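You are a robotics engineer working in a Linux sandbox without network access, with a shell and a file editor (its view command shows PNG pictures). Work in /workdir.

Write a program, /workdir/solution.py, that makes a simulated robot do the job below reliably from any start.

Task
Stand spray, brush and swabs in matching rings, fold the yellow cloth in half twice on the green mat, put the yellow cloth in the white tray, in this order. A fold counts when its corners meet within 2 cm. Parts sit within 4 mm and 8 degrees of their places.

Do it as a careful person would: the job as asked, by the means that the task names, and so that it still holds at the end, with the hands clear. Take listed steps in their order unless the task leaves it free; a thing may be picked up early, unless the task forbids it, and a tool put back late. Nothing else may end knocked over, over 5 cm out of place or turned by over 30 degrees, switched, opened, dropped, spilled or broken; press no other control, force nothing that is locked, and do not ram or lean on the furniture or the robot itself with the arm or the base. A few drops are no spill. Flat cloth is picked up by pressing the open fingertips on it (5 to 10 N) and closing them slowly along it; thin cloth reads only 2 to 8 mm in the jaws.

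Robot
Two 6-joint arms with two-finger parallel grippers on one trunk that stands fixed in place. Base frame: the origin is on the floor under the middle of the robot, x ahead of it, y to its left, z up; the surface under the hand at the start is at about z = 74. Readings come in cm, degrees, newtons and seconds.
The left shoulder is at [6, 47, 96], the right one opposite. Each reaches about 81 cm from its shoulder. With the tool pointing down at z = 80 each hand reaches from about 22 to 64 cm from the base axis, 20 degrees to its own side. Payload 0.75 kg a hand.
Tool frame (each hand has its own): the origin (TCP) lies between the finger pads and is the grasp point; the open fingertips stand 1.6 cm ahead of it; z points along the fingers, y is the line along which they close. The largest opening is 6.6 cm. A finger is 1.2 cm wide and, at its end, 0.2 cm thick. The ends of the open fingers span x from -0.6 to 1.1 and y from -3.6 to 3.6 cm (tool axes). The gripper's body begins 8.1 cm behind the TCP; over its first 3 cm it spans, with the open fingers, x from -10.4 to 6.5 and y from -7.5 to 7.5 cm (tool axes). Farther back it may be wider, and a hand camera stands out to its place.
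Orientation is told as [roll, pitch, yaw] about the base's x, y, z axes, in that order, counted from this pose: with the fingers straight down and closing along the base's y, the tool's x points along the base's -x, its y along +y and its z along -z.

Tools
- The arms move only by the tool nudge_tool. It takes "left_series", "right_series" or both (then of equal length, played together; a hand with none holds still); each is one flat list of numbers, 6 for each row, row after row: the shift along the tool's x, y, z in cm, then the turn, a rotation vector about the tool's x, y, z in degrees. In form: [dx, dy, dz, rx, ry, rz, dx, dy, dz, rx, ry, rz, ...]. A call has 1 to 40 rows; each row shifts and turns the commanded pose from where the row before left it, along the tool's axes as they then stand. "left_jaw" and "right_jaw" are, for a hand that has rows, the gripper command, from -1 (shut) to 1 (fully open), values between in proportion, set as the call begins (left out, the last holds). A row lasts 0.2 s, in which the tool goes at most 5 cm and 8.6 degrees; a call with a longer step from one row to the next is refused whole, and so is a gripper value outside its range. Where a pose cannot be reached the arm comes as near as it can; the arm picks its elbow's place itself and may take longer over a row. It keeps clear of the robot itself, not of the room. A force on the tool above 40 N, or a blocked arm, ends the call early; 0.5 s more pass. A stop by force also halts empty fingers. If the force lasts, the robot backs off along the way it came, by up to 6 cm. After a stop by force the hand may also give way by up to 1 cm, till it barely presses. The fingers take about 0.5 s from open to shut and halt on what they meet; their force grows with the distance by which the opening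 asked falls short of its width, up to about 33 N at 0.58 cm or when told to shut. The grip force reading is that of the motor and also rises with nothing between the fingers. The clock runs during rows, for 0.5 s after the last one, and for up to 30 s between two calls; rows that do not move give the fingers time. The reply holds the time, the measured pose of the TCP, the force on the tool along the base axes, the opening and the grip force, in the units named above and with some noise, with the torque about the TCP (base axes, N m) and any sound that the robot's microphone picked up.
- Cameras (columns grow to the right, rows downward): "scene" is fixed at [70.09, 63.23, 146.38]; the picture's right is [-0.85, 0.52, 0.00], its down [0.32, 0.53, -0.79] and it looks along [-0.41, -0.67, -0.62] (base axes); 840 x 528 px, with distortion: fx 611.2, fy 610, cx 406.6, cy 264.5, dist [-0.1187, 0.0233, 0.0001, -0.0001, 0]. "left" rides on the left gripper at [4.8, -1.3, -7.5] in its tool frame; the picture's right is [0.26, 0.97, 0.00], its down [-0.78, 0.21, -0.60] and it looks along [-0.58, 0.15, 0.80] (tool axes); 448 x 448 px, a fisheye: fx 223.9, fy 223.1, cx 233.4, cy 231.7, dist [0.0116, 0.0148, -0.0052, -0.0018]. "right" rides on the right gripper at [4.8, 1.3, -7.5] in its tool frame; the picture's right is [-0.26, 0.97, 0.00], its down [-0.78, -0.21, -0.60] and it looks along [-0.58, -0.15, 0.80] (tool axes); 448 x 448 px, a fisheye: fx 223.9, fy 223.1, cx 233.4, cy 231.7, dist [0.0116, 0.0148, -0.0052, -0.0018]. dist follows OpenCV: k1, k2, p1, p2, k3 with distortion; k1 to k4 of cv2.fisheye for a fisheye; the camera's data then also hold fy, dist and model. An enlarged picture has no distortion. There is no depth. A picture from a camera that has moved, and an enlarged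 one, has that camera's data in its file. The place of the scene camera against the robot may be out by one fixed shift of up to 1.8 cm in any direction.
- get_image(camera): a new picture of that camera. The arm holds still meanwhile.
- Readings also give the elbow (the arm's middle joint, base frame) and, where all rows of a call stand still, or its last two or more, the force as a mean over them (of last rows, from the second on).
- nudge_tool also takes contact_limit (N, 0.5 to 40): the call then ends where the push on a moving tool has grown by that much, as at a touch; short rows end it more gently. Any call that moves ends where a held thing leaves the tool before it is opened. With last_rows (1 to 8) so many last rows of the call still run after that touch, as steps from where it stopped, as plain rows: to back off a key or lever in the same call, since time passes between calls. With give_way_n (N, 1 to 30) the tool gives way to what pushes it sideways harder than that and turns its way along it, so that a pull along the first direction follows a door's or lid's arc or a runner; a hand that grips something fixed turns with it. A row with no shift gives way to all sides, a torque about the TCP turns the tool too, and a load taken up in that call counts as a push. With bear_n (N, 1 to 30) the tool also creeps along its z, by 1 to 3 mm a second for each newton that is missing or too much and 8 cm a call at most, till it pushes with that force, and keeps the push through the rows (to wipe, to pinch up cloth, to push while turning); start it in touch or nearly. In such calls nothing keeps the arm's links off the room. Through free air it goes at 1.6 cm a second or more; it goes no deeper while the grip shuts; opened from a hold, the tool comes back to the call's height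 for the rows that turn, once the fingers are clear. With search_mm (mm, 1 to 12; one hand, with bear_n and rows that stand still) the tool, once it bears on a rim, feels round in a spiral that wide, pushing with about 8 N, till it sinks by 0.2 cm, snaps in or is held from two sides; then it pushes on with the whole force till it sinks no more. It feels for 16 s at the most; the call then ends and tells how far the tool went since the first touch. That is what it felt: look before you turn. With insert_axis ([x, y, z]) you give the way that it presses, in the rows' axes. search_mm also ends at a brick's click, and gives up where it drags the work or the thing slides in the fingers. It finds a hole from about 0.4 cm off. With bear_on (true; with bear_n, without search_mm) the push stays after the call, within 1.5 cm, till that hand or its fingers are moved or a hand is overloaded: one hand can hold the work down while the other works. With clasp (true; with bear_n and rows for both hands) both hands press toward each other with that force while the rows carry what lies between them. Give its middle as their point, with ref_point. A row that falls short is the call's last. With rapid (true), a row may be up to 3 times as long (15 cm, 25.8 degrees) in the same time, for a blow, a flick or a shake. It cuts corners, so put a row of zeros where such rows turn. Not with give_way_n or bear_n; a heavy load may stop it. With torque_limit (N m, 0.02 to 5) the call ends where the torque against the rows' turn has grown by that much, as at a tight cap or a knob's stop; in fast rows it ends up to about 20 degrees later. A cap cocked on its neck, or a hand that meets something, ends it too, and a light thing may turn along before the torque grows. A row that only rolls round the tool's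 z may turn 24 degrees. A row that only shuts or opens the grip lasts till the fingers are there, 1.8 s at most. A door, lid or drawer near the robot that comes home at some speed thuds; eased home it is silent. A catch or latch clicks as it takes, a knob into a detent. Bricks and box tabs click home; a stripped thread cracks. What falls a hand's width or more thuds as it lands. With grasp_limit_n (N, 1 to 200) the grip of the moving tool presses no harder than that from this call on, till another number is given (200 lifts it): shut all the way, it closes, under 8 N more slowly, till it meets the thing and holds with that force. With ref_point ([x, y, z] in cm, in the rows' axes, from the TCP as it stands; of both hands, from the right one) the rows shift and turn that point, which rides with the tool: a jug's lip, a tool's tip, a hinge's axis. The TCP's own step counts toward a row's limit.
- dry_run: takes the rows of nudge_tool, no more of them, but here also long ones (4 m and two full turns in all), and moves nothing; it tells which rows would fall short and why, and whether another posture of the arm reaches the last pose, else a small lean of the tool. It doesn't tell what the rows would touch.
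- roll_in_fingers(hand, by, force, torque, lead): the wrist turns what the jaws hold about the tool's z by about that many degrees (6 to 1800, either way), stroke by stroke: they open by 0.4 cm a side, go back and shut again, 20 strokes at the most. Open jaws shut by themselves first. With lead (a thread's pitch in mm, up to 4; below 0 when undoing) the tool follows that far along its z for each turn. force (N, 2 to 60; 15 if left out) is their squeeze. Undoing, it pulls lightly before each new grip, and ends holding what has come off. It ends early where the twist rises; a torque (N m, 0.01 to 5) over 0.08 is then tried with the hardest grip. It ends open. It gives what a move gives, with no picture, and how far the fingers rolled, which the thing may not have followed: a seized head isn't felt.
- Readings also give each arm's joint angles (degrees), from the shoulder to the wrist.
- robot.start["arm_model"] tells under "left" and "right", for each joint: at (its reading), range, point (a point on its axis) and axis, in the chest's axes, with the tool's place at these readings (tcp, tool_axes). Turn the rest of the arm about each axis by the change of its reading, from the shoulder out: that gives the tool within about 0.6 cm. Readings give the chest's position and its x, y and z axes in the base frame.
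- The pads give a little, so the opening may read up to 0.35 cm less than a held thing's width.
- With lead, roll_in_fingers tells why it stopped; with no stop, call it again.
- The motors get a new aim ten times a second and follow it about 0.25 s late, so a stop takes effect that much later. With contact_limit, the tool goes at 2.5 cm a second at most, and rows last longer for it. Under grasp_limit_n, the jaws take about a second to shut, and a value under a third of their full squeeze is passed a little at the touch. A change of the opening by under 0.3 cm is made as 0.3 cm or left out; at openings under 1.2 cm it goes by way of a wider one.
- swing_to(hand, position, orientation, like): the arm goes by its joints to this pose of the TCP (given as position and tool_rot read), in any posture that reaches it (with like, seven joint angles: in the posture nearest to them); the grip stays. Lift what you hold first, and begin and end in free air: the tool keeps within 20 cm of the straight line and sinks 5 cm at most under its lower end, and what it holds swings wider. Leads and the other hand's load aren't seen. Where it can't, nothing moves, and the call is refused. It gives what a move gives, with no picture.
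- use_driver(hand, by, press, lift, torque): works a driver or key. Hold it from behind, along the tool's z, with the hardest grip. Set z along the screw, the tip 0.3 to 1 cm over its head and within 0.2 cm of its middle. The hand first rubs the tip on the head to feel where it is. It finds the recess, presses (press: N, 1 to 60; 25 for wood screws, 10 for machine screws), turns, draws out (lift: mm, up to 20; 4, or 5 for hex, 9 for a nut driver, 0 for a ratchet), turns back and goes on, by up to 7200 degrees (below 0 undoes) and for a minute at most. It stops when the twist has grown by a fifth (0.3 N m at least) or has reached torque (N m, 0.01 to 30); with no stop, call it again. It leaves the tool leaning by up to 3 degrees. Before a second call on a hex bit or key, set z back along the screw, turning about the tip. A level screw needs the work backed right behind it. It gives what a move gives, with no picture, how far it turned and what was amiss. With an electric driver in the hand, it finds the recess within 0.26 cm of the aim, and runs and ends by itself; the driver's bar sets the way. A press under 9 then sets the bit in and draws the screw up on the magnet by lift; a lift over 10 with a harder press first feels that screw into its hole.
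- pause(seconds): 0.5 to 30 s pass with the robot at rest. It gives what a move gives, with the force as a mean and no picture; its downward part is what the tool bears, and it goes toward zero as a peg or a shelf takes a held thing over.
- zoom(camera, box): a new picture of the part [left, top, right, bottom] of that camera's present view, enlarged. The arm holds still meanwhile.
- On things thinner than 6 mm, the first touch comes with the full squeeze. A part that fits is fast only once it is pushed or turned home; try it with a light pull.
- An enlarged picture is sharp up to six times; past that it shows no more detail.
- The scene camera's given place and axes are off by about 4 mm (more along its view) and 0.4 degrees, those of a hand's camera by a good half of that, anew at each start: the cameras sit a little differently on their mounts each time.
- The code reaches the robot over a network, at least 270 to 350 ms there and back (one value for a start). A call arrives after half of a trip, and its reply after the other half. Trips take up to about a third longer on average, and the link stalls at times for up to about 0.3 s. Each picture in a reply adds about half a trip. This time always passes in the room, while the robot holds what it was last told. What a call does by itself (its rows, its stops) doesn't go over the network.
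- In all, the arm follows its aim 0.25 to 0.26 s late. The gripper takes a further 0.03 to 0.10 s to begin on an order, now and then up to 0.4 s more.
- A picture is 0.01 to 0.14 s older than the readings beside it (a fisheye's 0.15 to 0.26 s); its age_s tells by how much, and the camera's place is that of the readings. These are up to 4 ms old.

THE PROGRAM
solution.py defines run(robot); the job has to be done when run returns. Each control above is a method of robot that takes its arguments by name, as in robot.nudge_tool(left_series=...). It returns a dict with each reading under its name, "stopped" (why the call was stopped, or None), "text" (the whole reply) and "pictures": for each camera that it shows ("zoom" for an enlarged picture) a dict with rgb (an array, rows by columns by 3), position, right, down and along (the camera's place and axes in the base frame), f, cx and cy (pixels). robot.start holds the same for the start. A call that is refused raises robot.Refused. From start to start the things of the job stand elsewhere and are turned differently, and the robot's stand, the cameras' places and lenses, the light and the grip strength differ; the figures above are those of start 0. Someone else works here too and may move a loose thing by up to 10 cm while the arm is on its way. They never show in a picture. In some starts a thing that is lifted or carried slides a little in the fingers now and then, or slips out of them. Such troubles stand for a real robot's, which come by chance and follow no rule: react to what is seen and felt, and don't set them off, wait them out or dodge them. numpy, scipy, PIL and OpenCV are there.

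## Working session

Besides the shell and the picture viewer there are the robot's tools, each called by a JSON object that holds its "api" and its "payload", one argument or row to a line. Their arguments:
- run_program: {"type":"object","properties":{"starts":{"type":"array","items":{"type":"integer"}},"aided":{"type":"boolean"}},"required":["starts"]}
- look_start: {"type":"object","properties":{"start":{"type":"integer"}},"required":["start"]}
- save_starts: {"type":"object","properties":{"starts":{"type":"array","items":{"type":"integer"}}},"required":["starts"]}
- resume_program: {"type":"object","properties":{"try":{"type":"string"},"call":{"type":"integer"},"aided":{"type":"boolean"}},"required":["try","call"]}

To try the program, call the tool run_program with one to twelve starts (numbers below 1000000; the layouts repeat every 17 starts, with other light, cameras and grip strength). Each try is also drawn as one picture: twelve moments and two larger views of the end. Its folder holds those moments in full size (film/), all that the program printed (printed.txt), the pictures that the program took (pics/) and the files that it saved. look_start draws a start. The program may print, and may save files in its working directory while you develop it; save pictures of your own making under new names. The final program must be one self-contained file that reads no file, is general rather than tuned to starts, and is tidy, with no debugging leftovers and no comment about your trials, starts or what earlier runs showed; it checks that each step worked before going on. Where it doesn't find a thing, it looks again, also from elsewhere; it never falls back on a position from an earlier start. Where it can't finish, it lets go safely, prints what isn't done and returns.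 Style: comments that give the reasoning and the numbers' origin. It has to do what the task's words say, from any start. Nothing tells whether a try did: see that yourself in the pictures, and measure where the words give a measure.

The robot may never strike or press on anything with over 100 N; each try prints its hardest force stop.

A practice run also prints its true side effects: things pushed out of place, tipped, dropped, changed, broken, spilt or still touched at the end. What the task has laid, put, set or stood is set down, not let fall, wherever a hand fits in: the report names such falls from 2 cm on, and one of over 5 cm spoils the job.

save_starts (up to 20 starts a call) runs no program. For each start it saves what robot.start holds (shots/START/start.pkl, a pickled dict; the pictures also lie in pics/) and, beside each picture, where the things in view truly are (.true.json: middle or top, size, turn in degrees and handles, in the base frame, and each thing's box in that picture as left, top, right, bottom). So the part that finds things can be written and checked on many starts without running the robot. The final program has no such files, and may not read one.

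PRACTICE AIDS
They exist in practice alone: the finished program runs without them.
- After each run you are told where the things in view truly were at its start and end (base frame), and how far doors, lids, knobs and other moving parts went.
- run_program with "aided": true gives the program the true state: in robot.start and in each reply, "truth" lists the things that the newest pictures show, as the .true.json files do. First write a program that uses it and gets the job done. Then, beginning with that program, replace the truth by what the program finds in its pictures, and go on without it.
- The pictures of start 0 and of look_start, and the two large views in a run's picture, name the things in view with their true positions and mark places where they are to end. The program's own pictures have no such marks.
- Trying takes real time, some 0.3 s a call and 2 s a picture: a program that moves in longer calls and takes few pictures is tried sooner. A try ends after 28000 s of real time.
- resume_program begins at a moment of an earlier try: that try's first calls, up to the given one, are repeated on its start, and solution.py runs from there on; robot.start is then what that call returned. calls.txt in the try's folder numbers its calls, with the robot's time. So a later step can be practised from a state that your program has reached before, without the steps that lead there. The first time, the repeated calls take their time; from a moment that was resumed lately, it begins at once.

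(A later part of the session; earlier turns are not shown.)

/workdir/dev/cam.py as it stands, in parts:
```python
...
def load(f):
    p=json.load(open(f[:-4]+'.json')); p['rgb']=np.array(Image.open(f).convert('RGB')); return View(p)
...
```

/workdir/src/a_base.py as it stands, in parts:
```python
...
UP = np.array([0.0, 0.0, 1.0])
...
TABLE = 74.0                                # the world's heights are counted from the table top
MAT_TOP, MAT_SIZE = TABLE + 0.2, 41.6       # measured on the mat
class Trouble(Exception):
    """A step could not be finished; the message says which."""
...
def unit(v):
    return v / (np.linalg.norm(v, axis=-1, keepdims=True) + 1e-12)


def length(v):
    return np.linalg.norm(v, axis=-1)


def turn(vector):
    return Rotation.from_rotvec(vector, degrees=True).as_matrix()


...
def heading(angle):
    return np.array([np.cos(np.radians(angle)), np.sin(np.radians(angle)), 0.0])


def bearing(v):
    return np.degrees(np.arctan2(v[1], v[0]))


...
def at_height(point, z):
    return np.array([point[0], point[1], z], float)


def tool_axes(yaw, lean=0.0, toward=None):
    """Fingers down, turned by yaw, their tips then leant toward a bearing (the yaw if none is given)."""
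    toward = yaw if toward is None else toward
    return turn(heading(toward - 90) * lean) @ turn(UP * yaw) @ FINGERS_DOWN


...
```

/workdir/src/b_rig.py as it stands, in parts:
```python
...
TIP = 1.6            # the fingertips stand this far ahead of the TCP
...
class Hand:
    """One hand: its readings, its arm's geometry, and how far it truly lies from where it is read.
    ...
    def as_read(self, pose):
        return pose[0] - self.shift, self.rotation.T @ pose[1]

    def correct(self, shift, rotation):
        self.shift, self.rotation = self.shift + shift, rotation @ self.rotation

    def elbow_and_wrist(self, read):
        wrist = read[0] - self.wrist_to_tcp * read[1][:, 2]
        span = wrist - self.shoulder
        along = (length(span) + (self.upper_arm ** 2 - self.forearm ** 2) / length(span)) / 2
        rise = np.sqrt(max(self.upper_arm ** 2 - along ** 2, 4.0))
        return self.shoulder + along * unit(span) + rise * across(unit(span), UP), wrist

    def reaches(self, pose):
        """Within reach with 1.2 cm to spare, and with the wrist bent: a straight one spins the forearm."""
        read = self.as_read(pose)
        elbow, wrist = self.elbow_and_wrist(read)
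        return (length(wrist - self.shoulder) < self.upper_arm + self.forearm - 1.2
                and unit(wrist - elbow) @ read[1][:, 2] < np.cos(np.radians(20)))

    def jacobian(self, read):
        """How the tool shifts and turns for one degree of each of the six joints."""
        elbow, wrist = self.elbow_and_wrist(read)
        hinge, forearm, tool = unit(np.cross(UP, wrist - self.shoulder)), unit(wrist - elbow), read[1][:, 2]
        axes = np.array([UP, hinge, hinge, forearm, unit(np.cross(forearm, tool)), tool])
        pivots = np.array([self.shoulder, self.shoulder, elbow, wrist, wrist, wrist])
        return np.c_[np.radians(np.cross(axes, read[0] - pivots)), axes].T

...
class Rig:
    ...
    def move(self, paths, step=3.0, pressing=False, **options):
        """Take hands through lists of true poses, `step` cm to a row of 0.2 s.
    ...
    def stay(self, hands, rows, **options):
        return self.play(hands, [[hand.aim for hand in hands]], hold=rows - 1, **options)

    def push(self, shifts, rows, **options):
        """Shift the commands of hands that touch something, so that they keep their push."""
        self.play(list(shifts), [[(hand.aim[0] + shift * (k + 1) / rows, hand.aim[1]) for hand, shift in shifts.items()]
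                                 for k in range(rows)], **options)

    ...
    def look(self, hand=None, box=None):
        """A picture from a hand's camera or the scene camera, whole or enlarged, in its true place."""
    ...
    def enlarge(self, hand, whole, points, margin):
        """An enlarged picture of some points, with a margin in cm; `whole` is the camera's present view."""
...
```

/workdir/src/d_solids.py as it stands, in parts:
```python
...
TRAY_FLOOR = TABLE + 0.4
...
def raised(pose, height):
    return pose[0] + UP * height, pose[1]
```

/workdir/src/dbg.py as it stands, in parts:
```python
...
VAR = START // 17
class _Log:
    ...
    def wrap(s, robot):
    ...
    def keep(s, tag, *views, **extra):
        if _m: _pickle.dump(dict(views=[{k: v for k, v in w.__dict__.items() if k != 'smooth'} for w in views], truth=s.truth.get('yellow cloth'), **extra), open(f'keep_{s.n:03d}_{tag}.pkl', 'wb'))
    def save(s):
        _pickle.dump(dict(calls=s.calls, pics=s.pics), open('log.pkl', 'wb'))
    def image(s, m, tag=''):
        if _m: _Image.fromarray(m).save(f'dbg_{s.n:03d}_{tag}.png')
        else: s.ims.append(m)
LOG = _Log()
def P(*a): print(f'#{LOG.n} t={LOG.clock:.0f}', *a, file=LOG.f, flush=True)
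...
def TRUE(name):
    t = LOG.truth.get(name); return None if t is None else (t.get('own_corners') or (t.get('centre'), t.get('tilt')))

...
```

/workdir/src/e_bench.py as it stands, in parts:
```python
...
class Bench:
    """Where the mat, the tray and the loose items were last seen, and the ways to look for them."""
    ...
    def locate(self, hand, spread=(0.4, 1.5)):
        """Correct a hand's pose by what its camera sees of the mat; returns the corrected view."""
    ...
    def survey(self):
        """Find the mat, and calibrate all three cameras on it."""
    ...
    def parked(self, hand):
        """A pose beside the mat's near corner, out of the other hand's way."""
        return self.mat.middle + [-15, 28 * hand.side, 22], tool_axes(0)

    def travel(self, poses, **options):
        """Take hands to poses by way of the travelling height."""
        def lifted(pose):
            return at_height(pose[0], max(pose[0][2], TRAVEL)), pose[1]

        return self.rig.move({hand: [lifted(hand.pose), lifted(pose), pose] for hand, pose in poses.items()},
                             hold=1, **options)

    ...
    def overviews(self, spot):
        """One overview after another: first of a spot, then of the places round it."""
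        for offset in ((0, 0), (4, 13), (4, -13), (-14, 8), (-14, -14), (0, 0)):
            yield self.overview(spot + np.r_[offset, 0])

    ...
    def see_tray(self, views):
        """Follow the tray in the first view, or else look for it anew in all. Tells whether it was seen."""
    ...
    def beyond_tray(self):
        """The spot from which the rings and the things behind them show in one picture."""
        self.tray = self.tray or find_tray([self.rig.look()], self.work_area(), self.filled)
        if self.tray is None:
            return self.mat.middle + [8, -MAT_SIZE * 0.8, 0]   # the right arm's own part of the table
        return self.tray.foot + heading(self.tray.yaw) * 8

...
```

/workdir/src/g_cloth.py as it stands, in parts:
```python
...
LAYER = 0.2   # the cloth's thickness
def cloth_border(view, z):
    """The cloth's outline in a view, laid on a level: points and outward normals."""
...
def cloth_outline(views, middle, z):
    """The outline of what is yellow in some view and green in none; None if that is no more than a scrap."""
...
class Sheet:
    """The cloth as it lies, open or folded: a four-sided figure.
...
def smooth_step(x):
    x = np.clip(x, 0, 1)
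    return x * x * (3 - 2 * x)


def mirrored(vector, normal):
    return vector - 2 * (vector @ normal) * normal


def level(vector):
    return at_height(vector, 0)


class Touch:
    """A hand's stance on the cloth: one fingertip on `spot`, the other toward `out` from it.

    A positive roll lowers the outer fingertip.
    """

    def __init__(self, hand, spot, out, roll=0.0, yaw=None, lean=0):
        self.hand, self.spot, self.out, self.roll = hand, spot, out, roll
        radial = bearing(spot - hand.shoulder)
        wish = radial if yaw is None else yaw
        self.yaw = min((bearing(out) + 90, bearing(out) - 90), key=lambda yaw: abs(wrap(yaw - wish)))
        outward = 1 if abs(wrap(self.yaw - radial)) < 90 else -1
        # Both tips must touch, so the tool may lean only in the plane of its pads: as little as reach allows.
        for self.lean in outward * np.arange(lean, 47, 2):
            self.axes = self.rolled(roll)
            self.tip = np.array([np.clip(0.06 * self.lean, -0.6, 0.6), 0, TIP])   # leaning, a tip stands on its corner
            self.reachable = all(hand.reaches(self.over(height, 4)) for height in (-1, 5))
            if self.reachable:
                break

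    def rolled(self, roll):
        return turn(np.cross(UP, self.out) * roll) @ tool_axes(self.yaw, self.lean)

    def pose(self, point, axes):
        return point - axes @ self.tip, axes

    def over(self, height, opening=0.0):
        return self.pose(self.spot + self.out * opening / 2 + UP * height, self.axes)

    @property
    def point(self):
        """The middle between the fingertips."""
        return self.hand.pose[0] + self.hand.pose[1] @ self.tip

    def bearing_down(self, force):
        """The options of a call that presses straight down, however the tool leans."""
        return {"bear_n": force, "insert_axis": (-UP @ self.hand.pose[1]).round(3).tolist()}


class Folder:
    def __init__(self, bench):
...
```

```bash
cd /workdir/src; cp x_turn.py old/x_turn_030.py; python3 - <<'E'
import re
s=open('b_rig.py').read()
old=s[s.index('    def reaches(self, pose):'):s.index('    def jacobian(self, read):')]
new='''    def reaches(self, pose):
        """Whether the arm takes a pose with something to spare at each of its limits."""
        read = self.as_read(pose)
        elbow, wrist = self.elbow_and_wrist(read)
        forearm, (_, closing, fingers) = unit(wrist - elbow), read[1].T
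        hinge = np.cross(forearm, fingers)
        roll = np.degrees(np.arctan2(np.cross(hinge, closing) @ fingers, hinge @ closing))
        upright_roll = wrap(bearing(wrist - self.shoulder) - bearing(closing) + 90)
        return (length(wrist - self.shoulder) < self.upper_arm + self.forearm - 1.2
                and unit(elbow - self.shoulder)[2] > np.sin(np.radians(10))   # the shoulder ends at 8.8 degrees
                and forearm @ fingers < np.cos(np.radians(20))                # a straight wrist spins the forearm
                and abs(upright_roll + wrap(roll - upright_roll)) < 171)      # the last joint ends at 175

'''
s=s.replace(old,new); open('b_rig.py','w').write(s)
E
cd /workdir; cat > /tmp/t.py <<'E'
import pickle,glob,numpy as np
exec(open('src/a_base.py').read()+open('src/dbg.py').read()+open('src/b_rig.py').read())
s=pickle.load(open('shots/0/start.pkl','rb'))
H={n:Hand(n,s) for n in('left','right')}
print(H['left'].upper_arm,H['left'].forearm,H['left'].wrist_to_tcp)
L=pickle.load(open('runs/030_start1/log.pkl','rb'))
for c in L['calls'][::9]:
  for n in H:
    h=H[n]; read=c[n]['read']; e,w=h.elbow_and_wrist(read)
    f,(_,cl,fi)=unit(w-e),read[1].T; hi=np.cross(f,fi)
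    roll=np.degrees(np.arctan2(np.cross(hi,cl)@fi,hi@cl)); up=wrap(bearing(w-h.shoulder)-bearing(cl)+90)
    if c[n]['moved']: print(n,c[n]['joints'],'q2 %.1f'%(np.degrees(np.arccos(unit(e-h.shoulder)[2]))-11.2),'roll %.1f up %.1f'%(roll,up),h.reaches(read))
E
python3 /tmp/t.py
```

```text
30.580361345150912 30.007047505544424 19.971865210840974
left [40.1, 13.8, 0.0, 99.6, 0.1, 66.9, 40.2] q2 13.8 roll -40.2 up -40.2 True
right [53.8, 37.9, 0.0, 59.5, -0.3, 82.8, 53.8] q2 37.9 roll 53.8 up 53.8 True
right [46.8, 64.6, 0.0, 39.8, 1.7, 75.5, -48.4] q2 64.6 roll -48.4 up -48.0 True
left [41.6, 62.8, 0.0, 41.4, -3.8, 38.9, 46.4] q2 62.8 roll -46.4 up -38.0 True
right [61.9, 44.7, 0.0, 69.4, 3.0, 66.3, 55.5] q2 44.7 roll 55.5 up 56.8 True
right [64.7, 46.3, 0.0, 78.1, -6.1, 42.9, 159.3] q2 46.3 roll 159.3 up 156.1 True
left [57.5, 30.5, 0.0, 110.3, -5.0, 24.8, 148.5] q2 30.5 roll -148.5 up -145.2 True
left [55.2, 32.1, 0.0, 106.1, -2.0, 29.0, 141.9] q2 32.1 roll -142.0 up -141.1 True
right [42.6, 66.4, 0.0, 39.9, 0.0, 46.8, 133.1] q2 66.4 roll 133.2 up 136.5 True
left [29.9, 39.0, 0.0, 61.0, 0.6, 81.2, 33.1] q2 39.1 roll -33.2 up -33.3 True
right [46.0, 29.6, 0.0, 78.2, -0.9, 72.7, 122.0] q2 29.6 roll 122.0 up 121.7 True
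right [51.1, 70.3, 0.0, 31.1, 1.6, 57.1, 140.0] q2 70.3 roll 140.0 up 142.6 False
right [66.6, 71.0, 0.0, 32.9, -35.3, 69.2, 169.3] q2 71.1 roll 169.3 up 157.4 False
right [70.7, 59.7, 0.0, 43.7, -35.5, 71.1, 172.2] q2 59.7 roll 172.3 up 161.4 False
right [72.8, 61.2, 0.0, 24.8, -39.5, 87.7, 161.8] q2 61.2 roll 161.8 up 159.6 False
right [70.7, 63.7, 0.0, 35.9, -43.0, 73.6, 168.3] q2 63.8 roll 168.3 up 155.4 True
right [70.5, 61.8, 0.0, 37.4, -43.0, 72.8, 169.2] q2 61.8 roll 169.2 up 157.0 True
```

```bash
cd /workdir/src; cp g_cloth.py old/g_cloth_030.py; python3 - <<'E'
s=open('g_cloth.py').read()
s=s[:s.index('class Touch:')]+'''class Touch:
    """A hand's stance on the cloth: one fingertip on `spot`, the other toward `out` from it.

    A positive roll lowers the outer fingertip. Of the two yaws that close along `out`, the nearer to `yaw` is taken.
    """

    def __init__(self, hand, spot, out, yaw, roll=0.0, lean=0):
        self.hand, self.spot, self.out, self.roll = hand, spot, out, roll
        self.yaw = min((bearing(out) + 90, bearing(out) - 90), key=lambda choice: abs(wrap(choice - yaw)))
        outward = 1 if abs(wrap(self.yaw - bearing(spot - hand.shoulder))) < 90 else -1
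        # Both tips must touch, so the tool may lean only in the plane of its pads: as little as reach allows.
        # The soft joints make 8 N from a command about 4 cm under the surface, so that has to be in reach too.
        for self.lean in outward * np.arange(lean, 47, 2):
            self.axes = self.rolled(roll)
            self.tip = np.array([np.clip(0.06 * self.lean, -0.6, 0.6), 0, TIP])   # leaning, a tip stands on its corner
            if all(hand.reaches(self.pose(spot + UP * height - out, self.axes)) for height in (-4.5, 5)):
                break

    def rolled(self, roll):
        return turn(np.cross(UP, self.out) * roll) @ tool_axes(self.yaw, self.lean)

    def pose(self, point, axes):
        return point - axes @ self.tip, axes

    def within_reach(self, point, axes):
        """The pose with the tips at a point, leant away from the shoulder as far as reach asks for."""
        hinge = heading(bearing(point - self.hand.shoulder) - 90)
        for lean in range(50):
            pose = self.pose(point, turn(hinge * lean) @ axes)
            if self.hand.stretch(pose) < -2.0 and self.hand.shoulder_is_free(pose):
                break
        return pose

    def middle(self, opening):
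        """Where the middle between the tips belongs at an opening: the inner one on its spot, neither in the mat."""
        rise, run = opening * np.sin(np.radians(self.roll)), opening * np.cos(np.radians(self.roll))
        return at_height(self.spot + self.out * run / 2, max(self.spot[2], MAT_TOP + rise) - rise / 2)

    @property
    def point(self):
        """The middle between the fingertips."""
        return self.hand.pose[0] + self.hand.pose[1] @ self.tip


def bearing_down(touches, force):
    """The options of a call that presses straight down, however the tools lean."""
    return {"bear_n": force, "insert_axis": unit(sum(-UP @ t.hand.pose[1] for t in touches)).round(3).tolist()}


def hands_of(touches):
    return [touch.hand for touch in touches]


class Folder:
    def __init__(self, bench):
        self.bench, self.rig = bench, bench.rig

    def see(self, layers):
        """The cloth from both hands, shut and well above it, and from the scene camera."""
        bench, rig = self.bench, self.rig
        bench.travel({hand: (bench.mat.middle + [-11, 15 * hand.side, 20], tool_axes(0)) for hand in rig.hands},
                     jaws={hand: 0 for hand in rig.hands}, step=4.0)
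        views = [bench.locate(hand) for hand in rig.hands] + [rig.look()]
        outline = cloth_outline(views, bench.mat.middle, MAT_TOP + layers * LAYER)
        if outline is None:
            raise Trouble("the yellow cloth was not found")
        sheet = Sheet(outline); LOG.keep('see', *views)  # dbg
        return sheet

    def hover(self, touches, opening):
        """Bring hands over their spots, and let their cameras tell where they truly are."""
        self.bench.travel({t.hand: t.pose(t.middle(opening) + UP * 4.5, t.axes) for t in touches},
                          jaws={t.hand: opening for t in touches})
        return [self.bench.locate(t.hand) for t in touches]

    def press(self, touches, opening, force):
        """Set the fingertips down. Where they stop tells the hand's height better than its camera did."""
        self.rig.move({t.hand: [t.pose(t.middle(opening) + UP * height, t.axes) for height in (2.5, -0.2)]
                       for t in touches}, step=0.6, pressing=True)
        self.rig.stay(hands_of(touches), 7, **bearing_down(touches, force))
        for t in touches:
            miss = t.point - t.middle(opening)
            P('  touch', t.hand.name, t.lean, miss, LOG.calls[-1][t.hand.name]['F'])  # dbg
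            t.hand.correct(-UP * (miss[2] + 0.07), np.eye(3))   # the cloth gives a little
            t.spot = t.spot + level(miss)

    def sweep(self, touches, opening, force):
        """Shut by small steps while the hands follow, so that the inner fingers stay put."""
        drifts = []  # dbg
        for narrower in [*np.arange(opening - 0.7, 1.15, -0.7), 0]:   # the gripper takes no finer steps under 1.2
            self.rig.push({t.hand: at_height(t.middle(narrower) - t.point, (t.middle(narrower) - t.middle(opening))[2])
                           for t in touches}, 2, jaws={t.hand: narrower for t in touches}, grasp_limit_n=200,
                          **bearing_down(touches, force))
            opening = narrower
            drifts.append([round(float((t.point - t.middle(t.hand.opening)) @ t.out), 1) for t in touches])  # dbg
        self.rig.stay(hands_of(touches), 3, jaws={t.hand: 0 for t in touches})
        P('  swept', *zip(*drifts), [t.hand.opening for t in touches])  # dbg

    def lift(self, touches, height):
        """Pressing has crept the command down by an unknown length, so it is taken back until the tips rise."""
        for _ in range(5):
            for t in touches:
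                t.hand.goal = t.hand.read
            self.rig.move({t.hand: [raised(t.hand.pose, max(height, 1.0))] for t in touches}, step=1.0)
            touches = [t for t in touches if t.point[2] < t.spot[2] + height / 3]
            if not touches:
                break
'''
open('g_cloth.py','w').write(s)
s=open('b_rig.py').read()
old=s[s.index('    def reaches(self, pose):'):s.index('    def jacobian(self, read):')]
new='''    def stretch(self, pose):
        """How far the wrist lies beyond the arm's full length."""
        return length(self.elbow_and_wrist(self.as_read(pose))[1] - self.shoulder) - self.upper_arm - self.forearm

    def shoulder_is_free(self, pose):
        """The shoulder's range ends with the upper arm 8.8 degrees above level."""
        return unit(self.elbow_and_wrist(self.as_read(pose))[0] - self.shoulder)[2] > np.sin(np.radians(10))

    def reaches(self, pose):
        """Whether the arm takes a pose with something to spare at each of its limits."""
        read = self.as_read(pose)
        elbow, wrist = self.elbow_and_wrist(read)
        forearm, (_, closing, fingers) = unit(wrist - elbow), read[1].T
        hinge = np.cross(forearm, fingers)
        roll = np.degrees(np.arctan2(np.cross(hinge, closing) @ fingers, hinge @ closing))
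        upright_roll = wrap(bearing(wrist - self.shoulder) - bearing(closing) + 90)
        return (self.stretch(pose) < -1.2 and self.shoulder_is_free(pose)
                and forearm @ fingers < np.cos(np.radians(20))             # a straight wrist spins the forearm
                and abs(upright_roll + wrap(roll - upright_roll)) < 169)   # the last joint ends at 175

'''
s=s.replace(old,new); open('b_rig.py','w').write(s)
E
cat > x_two.py <<'E'
def CORNERS(rig, look=True):
    if look: rig.look()
    return np.array(TRUE('yellow cloth'))

def SCENE(rig, tag, point, m=18):
    v = rig.look(); LOG.image(rig.enlarge(None, v, [point], m).rgb, tag)

def STRIP(rig, tag, away):
    c = CORNERS(rig); f = np.array([away, np.cross(UP, away), UP])
    P(tag, 'c0', c[0], '0-3', (f @ (c[0] - c[3])).round(1), '1-2', (f @ (c[1] - c[2])).round(1), 'top', LOG.truth['yellow cloth']['top_z']); return c

def STACK(rig, tag, away, look=True):
    c = CORNERS(rig, look)[[3, 0, 1, 2]]; d = c - c[0]
    P(tag, 'x', (d @ away).round(1)[1:], 'y', (d @ np.cross(UP, away)).round(1)[1:], 'z', d[1:, 2].round(1), 'max %.1f' % max(length(a - b) for a in c for b in c), 'top', LOG.truth['yellow cloth']['top_z'])

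def rel(t, c):
    d = c - t.point; return np.array([d @ t.out, d @ np.cross(UP, t.out), d[2]]).round(1)

def nip(F, hand, middle, along, w, ks, yaw, skew, want):
    rig = F.rig; force = 8; out = turn(UP * skew) @ along
    for attempt in range(4):
        t = Touch(hand, at_height(middle - out * w / 2, MAT_TOP + LAYER), out, yaw)
        F.hover([t], w); F.press([t], w, force); p0 = t.point; gs = []
        c = CORNERS(rig, False); before = (c[ks[0]] + c[ks[1]]) / 2
        for _ in range(3):
            st = rig.stay([hand], 14, jaws={hand: 0}, grasp_limit_n=7.9, **bearing_down([t], force)); gs.append(hand.opening)
            if not st: break
        rig.stay([hand], 3, jaws={hand: 0}, grasp_limit_n=200); g = hand.opening
        F.lift([t], 2.0); s = rig.look(); c = CORNERS(rig, False); off = ((c[ks[0]] + c[ks[1]]) / 2 - t.point) @ along
        v = rig.look(hand); LOG.keep('nip_' + hand.name, v, s, point=t.point)
        P('NIP', hand.name, attempt, gs[-2:], g, hand.opening, 'aim err %.2f' % ((p0 - before) @ along), 'ASYM %.2f' % off, 'span %.1f' % length(c[ks[0]] - c[ks[1]]))
        if hand.opening > 0.12 and (abs(off + want) < 0.5 or attempt > 1):
            t.axes = turn(-UP * skew) @ t.axes; return t
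        t.spot = at_height(t.point, MAT_TOP + LAYER); F.press([t], 0, 4)
        rig.stay([hand], 4, jaws={hand: w + 0.5}, **bearing_down([t], 4)); F.lift([t], 3); c = CORNERS(rig)
        m = (c[ks[0]] + c[ks[1]]) / 2; middle = middle + along * ((m - middle) @ along + want + np.clip(off, -0.2, 0.2))
    raise Trouble('no nip')

def rim_in(view, guess, out, z):
    pts, ns = cloth_border(view, z); side = np.cross(UP, out)
    use = (ns @ out > 0.7) & (np.abs((pts - guess) @ side) < 1.5) & (np.abs((pts - guess) @ out) < 2.0)
    return guess + out * np.median((pts[use] - guess) @ out) if use.sum() > 3 else guess

def pinch(F, rims, out, yaws, d, layers, roll, force, lean=0):
    rig = F.rig; z = MAT_TOP + layers * LAYER * 0.8; w = (d + 1.0) / np.cos(np.radians(roll))
    for attempt in range(3):
        ts = [Touch(h, at_height(rim - out * d, z), out, yaws[h], roll, lean) for h, rim in rims.items()]
        for t, v in zip(ts, F.hover(ts, w)):
            r = rim_in(v, rims[t.hand], out, MAT_TOP + 0.15); P('  rim', r - rims[t.hand]); rims[t.hand] = r; t.spot = at_height(r - out * d, z); LOG.keep('hover_' + t.hand.name, v)
        F.press(ts, w, force); F.sweep(ts, w, force)
        if all(t.hand.opening > 0.12 for t in ts):
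            F.lift(ts, 1.0); s = rig.look()
            for t in ts:
                v = rig.look(t.hand); zz = rig.enlarge(t.hand, v, [t.point], 6); c = CORNERS(rig, False)
                P('PINCHED', t.hand.name, attempt, t.lean, t.hand.opening, 'd %.1f' % ((rims[t.hand] - t.spot) @ out), *(('c1', rel(t, c[1]), 'c2', rel(t, c[2])) if layers == 2 else ()))
                LOG.image(zz.rgb, 'pinch'); LOG.keep('pinch', v, zz, s, point=t.point)
            return ts
        P('EMPTY'); rig.stay(hands_of(ts), 2, jaws={t.hand: 3 for t in ts}); F.lift(ts, 3)
    raise Trouble('no pinch')

def lay(F, ts, ends, yaw, u, hang, extra, power, clear):
    rig = F.rig; high = ends[0][2] + hang + clear; axes = [turn(UP * yaw) @ t.axes for t in ts]; starts = [t.point for t in ts]
    rig.move({t.hand: [t.within_reach(at_height(p, z), t.axes) for z in np.linspace(p[2], high, 5)] for t, p in zip(ts, starts)}, step=1.2, hold=1)
    m0, m1 = np.mean(starts, 0), np.mean(ends, 0) - u * (hang + extra)
    def carried(e, p, x): return at_height(m0 + (m1 - m0) * x + turn(UP * yaw * x) @ ((p - m0) * (1 - x) + x * turn(-UP * yaw) @ (e - np.mean(ends, 0))), high)
    rig.move({t.hand: [t.within_reach(carried(e, p, x), turn(UP * yaw * x) @ t.axes) for x in np.linspace(0.05, 1, 20)] for t, e, p in zip(ts, ends, starts)}, step=1.5, hold=1)
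    STRIP(rig, '  hang', heading(0))
    s = np.linspace(0, 1, 13)
    def path(t, e, a, ss): return [t.within_reach(e - u * (hang + extra) * (1 - x) + UP * (hang + clear) * (1 - x ** power), a) for x in ss]
    rig.move({t.hand: path(t, e, a, s[1:]) for t, e, a in zip(ts, ends, axes)}, step=1.2, hold=1)
    rig.stay([t.hand for t in ts], 2, jaws={t.hand: 2.4 for t in ts})
    rig.move({t.hand: [t.within_reach(t.point + UP * 5, t.hand.pose[1])] for t in ts}, step=1.0)

def flip2(F, bench, sheet, V):
    rig, R, L, mat = F.rig, bench.right, bench.left, bench.mat; o = sheet.outline
    c = CORNERS(rig, False); c[:, 2] = MAT_TOP; a, b = (c[1] + c[2]) / 2, (c[0] + c[3]) / 2
    away = unit(b - a); right = np.cross(away, UP)
    wide = ((o[np.abs((o - a) @ away - 2.5) < 1] - a) @ right).max()
    def rim(e):
        m = a + right * e; return m - away * ((o[np.abs((o - m) @ right) < 1] - m) @ -away).max()
    bench.travel({h: (at_height([31, a[1] - 8 + 14 * h.side], TABLE + 18), tool_axes(90 * h.side)) for h in rig.hands}, step=4.0)
    ts = pinch(F, {L: rim(V['e']), R: rim(wide - V['e2'])}, -away, {L: 90, R: -90}, V['d'], 2, V['roll'], 7, lean=V['lean'])
    insets = [level(t.spot - a) for t in ts]; P('  insets', *insets, 'wide %.1f' % wide)
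    SCENE(rig, 'both', (ts[0].point + ts[1].point) / 2 + UP * 3, 13); k = STRIP(rig, '  pinched', away)
    if V['pull']:
        rig.move({t.hand: [t.pose(at_height(t.spot - away * x, MAT_TOP + z), t.rolled(r)) for x, z, r in ((0.5, 3, t.roll), (V['pull'], 3.5, 0))] for t in ts}, step=1.0, hold=1)
        k = STRIP(rig, '  pulled', away)
    ps = [t.point for t in ts]; r0 = 0 if V['pull'] else V['roll']
    def targets(k):
        b = (k[0] + k[3]) / 2; return [at_height(b + mirrored(i, away) + away * V['over'], MAT_TOP + 1.1) for i in insets]
    ends = targets(k)
    rolls = [next((r for r in range(0, 45, 2) if t.hand.reaches(t.pose(e + away * 3.5, t.rolled(r)))), 45) for t, e in zip(ts, ends)]; P('  rolls', rolls)
    def pose(n, x):
        t = ts[n]; f = x if x < 0.5 else 0.5 + np.sin(np.pi * (x - 0.5)) / 2
        return t.within_reach(ps[n] + f * (ends[n] - ps[n]) + UP * V['H'] * np.sin(np.pi * x), t.rolled(r0 + (rolls[n] - r0) * f))
    rig.move({t.hand: [pose(n, x) for x in np.linspace(0.05, 0.5, 10)] for n, t in enumerate(ts)}, step=1.2, hold=1); STRIP(rig, '  half', away)
    rig.move({t.hand: [pose(n, x) for x in np.linspace(0.55, 0.8, 6)] for n, t in enumerate(ts)}, step=1.2, hold=1); LOG.keep('near', bench.locate(L), bench.locate(R), rig.look())
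    k = STRIP(rig, '  near', away); ends = targets(k)
    rig.move({t.hand: [pose(n, x) for x in np.linspace(0.85, 0.999, 4)] for n, t in enumerate(ts)}, step=0.8, hold=1)
    SCENE(rig, 'down2', (ts[0].point + ts[1].point) / 2 - away * 3, 13); k2 = CORNERS(rig, False)
    P('  moved', level(k2[0] - k[0]), 'miss', *[t.point - e for t, e in zip(ts, ends)], L.opening, R.opening, 'c1', rel(ts[0], k2[1]), 'c2', rel(ts[0], k2[2]))
    if V['free'] == 'B':
        rig.move({h: [(h.pose[0] + away * 1.6, h.pose[1])] for h in rig.hands}, step=0.6, hold=1, jaws={h: 4.0 for h in rig.hands})
        rig.move({t.hand: [t.within_reach(at_height(t.point + away * 2.5, MAT_TOP + 1.6), t.hand.pose[1])] for t in ts}, step=0.6)
    elif V['free'] == 'A':
        rig.move({h: [(h.pose[0] + away * 0.7 + UP * 0.3, h.pose[1])] for h in rig.hands}, step=0.5, hold=1, jaws={h: 2.6 for h in rig.hands})
    else:
        o0 = 0.3
        for o in (2.2, 4.2, 6.2):
            rig.move({t.hand: [(t.hand.pose[0] + (o - o0) / 2 * t.hand.pose[1][:, 1] * np.sign(t.hand.pose[1][:, 1] @ away), t.hand.pose[1])] for t in ts}, step=0.6, jaws={h: o for h in rig.hands}); o0 = o
    STACK(rig, '  opened', away)
    rig.move({t.hand: [t.within_reach(t.point + UP * 5.5, t.hand.pose[1])] for t in ts}, step=1.0)
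    rig.move({h: [(h.pose[0] + UP * 7 - right * 6 * h.side - away * 6, h.pose[1])] for h in rig.hands}, step=2)
    return away

def transfer(F, bench, sheet, V):
    rig, R = F.rig, bench.right
    for views in bench.overviews(bench.beyond_tray()):
        if bench.see_tray(views): break
    tray = bench.tray; o = sheet.outline; out, side = -sheet.away, sheet.left
    middle = out * ((o @ out).max() + (o @ out).min()) / 2 + side * ((o @ side).max() + (o @ side).min()) / 2 + UP * MAT_TOP
    rim = middle + out * ((o[np.abs((o - middle) @ side) < 1] - middle) @ out).max()
    roll, d, force = V['T']
    t, = pinch(F, {R: rim}, out, {R: 90}, d, 4, roll, force); STACK(rig, '  gripped', -out, False)
    u = heading(tray.yaw - 90); yaw = wrap(bearing(u) - bearing(out)); end = at_height(tray.well + u * (8.2 - d + 0.3), TRAY_FLOOR + 1.0)
    Lt = 11; c0 = level(t.spot - out * Lt); c1 = level(end - u * (Lt + 2))
    s = np.linalg.solve(np.c_[out[:2], u[:2]], (c1 - c0)[:2]); knee = c0 + out * s[0]; r = min(s); P('  legs', s)
    def at(x):
        a, b = knee - out * r, knee + u * r
        c = (1 - x) ** 2 * a + 2 * x * (1 - x) * knee + x * x * b; dd = unit((1 - x) * (knee - a) + x * (b - knee))
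        return c + dd * Lt, wrap(bearing(dd) - bearing(out))
    H = V['HT']; path = [t.within_reach(at_height(t.spot, MAT_TOP + 3), t.axes)]
    for x in np.linspace(0.05, 1, 20):
        q, y = at(x); path.append(t.within_reach(at_height(q, MAT_TOP + 3 + (H - 3) * smooth_step(x / 0.6)), turn(UP * y) @ turn(np.cross(UP, out) * roll * (1 - x)) @ tool_axes(t.yaw, t.lean * (1 - x))))
    axes = tool_axes(t.yaw + yaw)
    rig.move({R: path[:13]}, step=1.0, hold=1); SCENE(rig, 'curve', t.point - UP * 3, 17); STACK(rig, '  curve', -turn(UP * at(0.6)[1]) @ out, False)
    rig.move({R: path[13:] + [t.within_reach(at_height(end - u * 5, MAT_TOP + H), axes)]}, step=1.0, hold=1); SCENE(rig, 'overT', t.point - UP * 3 - u * 4, 17); STACK(rig, '  over', -u, False)
    LOG.keep('overT', bench.locate(R), rig.look())
    rig.move({R: [t.within_reach(end - u * 5 * (1 - x) + UP * (MAT_TOP + H - end[2]) * (1 - x ** 1.4), axes) for x in np.linspace(0.2, 1, 5)]}, step=1.0, hold=1)
    STACK(rig, '  laid', -u)
    rig.stay([R], 2, jaws={R: 2.4})
    rig.move({R: [raised(R.pose, 6)]}, step=1.0)
    bench.travel({R: (at_height(tray.well + [6, 2, 0], TABLE + 18), tool_axes(0))}, jaws={R: 6.6})
    v = rig.look(R); z = rig.enlarge(R, v, [tray.well], 12); LOG.image(z.rgb, 'TRAY'); LOG.keep('TRAY', v, z, rig.look())
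    STACK(rig, 'TRAY', -u, False); P('well', tray.well, LOG.truth['yellow cloth']['centre'], TRUE('white tray'))

def run(robot):
    robot = LOG.wrap(robot)
    try:
        V = dict(e=3.0, e2=2.4, H=9, d=4.0, roll=11, lean=20, free='ABC'[VAR % 3], pull=(0, 6)[VAR // 3 % 2], over=-1.0, skew=(8, -8)[VAR // 6 % 2], T=((20, 2.2, 4), (14, 2.6, 5))[VAR % 2], HT=7); P('V', V)
        bench = Bench(robot); bench.survey(); rig = bench.rig; mat = bench.mat
        F = Folder(bench); sheet = F.see(1); hands = rig.hands; L, R = hands
        away, left = heading(mat.yaw), heading(mat.yaw + 90); cs = CORNERS(rig, False)
        mids = [(cs[0] + cs[3]) / 2 - sheet.left * 1.6 - sheet.away * 0.1, (cs[1] + cs[2]) / 2 + sheet.left * 1.6 + sheet.away * 0.1]
        ts = [nip(F, h, m, sheet.away, 4.45, ks, 90, V['skew'], 0) for h, m, ks in zip(hands, mids, ((0, 3), (1, 2)))]
        half = length(mids[0] - mids[1]) / 2; yaw = wrap(mat.yaw - bearing(ts[0].point - ts[1].point))
        centre = mat.middle + left * (-0.5 - mat.middle[1]) - away * 2.4
        ends = [centre + away * half * h.side + UP * 0.6 for h in hands]
        lay(F, ts, ends, yaw, -left, 16.1 - 2.4, 5, 1.4, 2.0)
        sheet = F.see(2); STRIP(rig, 'FOLD1', away)
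        away = flip2(F, bench, sheet, V)
        c = CORNERS(rig); STACK(rig, 'FOLD2', away, False)
        bench.travel({L: (at_height(c[0] + [2, 5, 0], TABLE + 14), tool_axes(20, 10)), R: (at_height([40, -12], TABLE + 17), tool_axes(0))}, step=4.0, jaws={L: 6.6})
        v = bench.locate(L); z = rig.enlarge(L, v, [c[0] - [3, 3, 0]], 7); LOG.image(z.rgb, 'FOLD2_left'); s = rig.look(); zs = rig.enlarge(None, s, [c[0]], 6); LOG.keep('FOLD2', v, z, s, zs)
        sheet = F.see(4); bench.travel({L: bench.parked(L)}, step=4.0)
        transfer(F, bench, sheet, V)
    except Exception as e:
        import traceback; P('TROUBLE', traceback.format_exc()[-700:])
    finally:
        LOG.save()
E
./mk.sh b_rig.py c_mat.py d_solids.py e_bench.py f_items.py g_cloth.py x_two.py; grep -n 'def raised\|def backed\|TRAY_FLOOR' d_solids.py | head -4; python3 -c "print([17*v+l for v,l in zip(range(12),(0,2,3,4,6,7,8,9,10,11,12,15))])"
```

```text
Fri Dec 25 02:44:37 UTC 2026
47:TRAY_FLOOR = TABLE + 0.4
218:        feet = grid + UP * (TRAY_FLOOR - TABLE)
261:def backed(pose, distance):
265:def raised(pose, height):
[0, 19, 37, 55, 74, 92, 110, 128, 146, 164, 182, 202]
```

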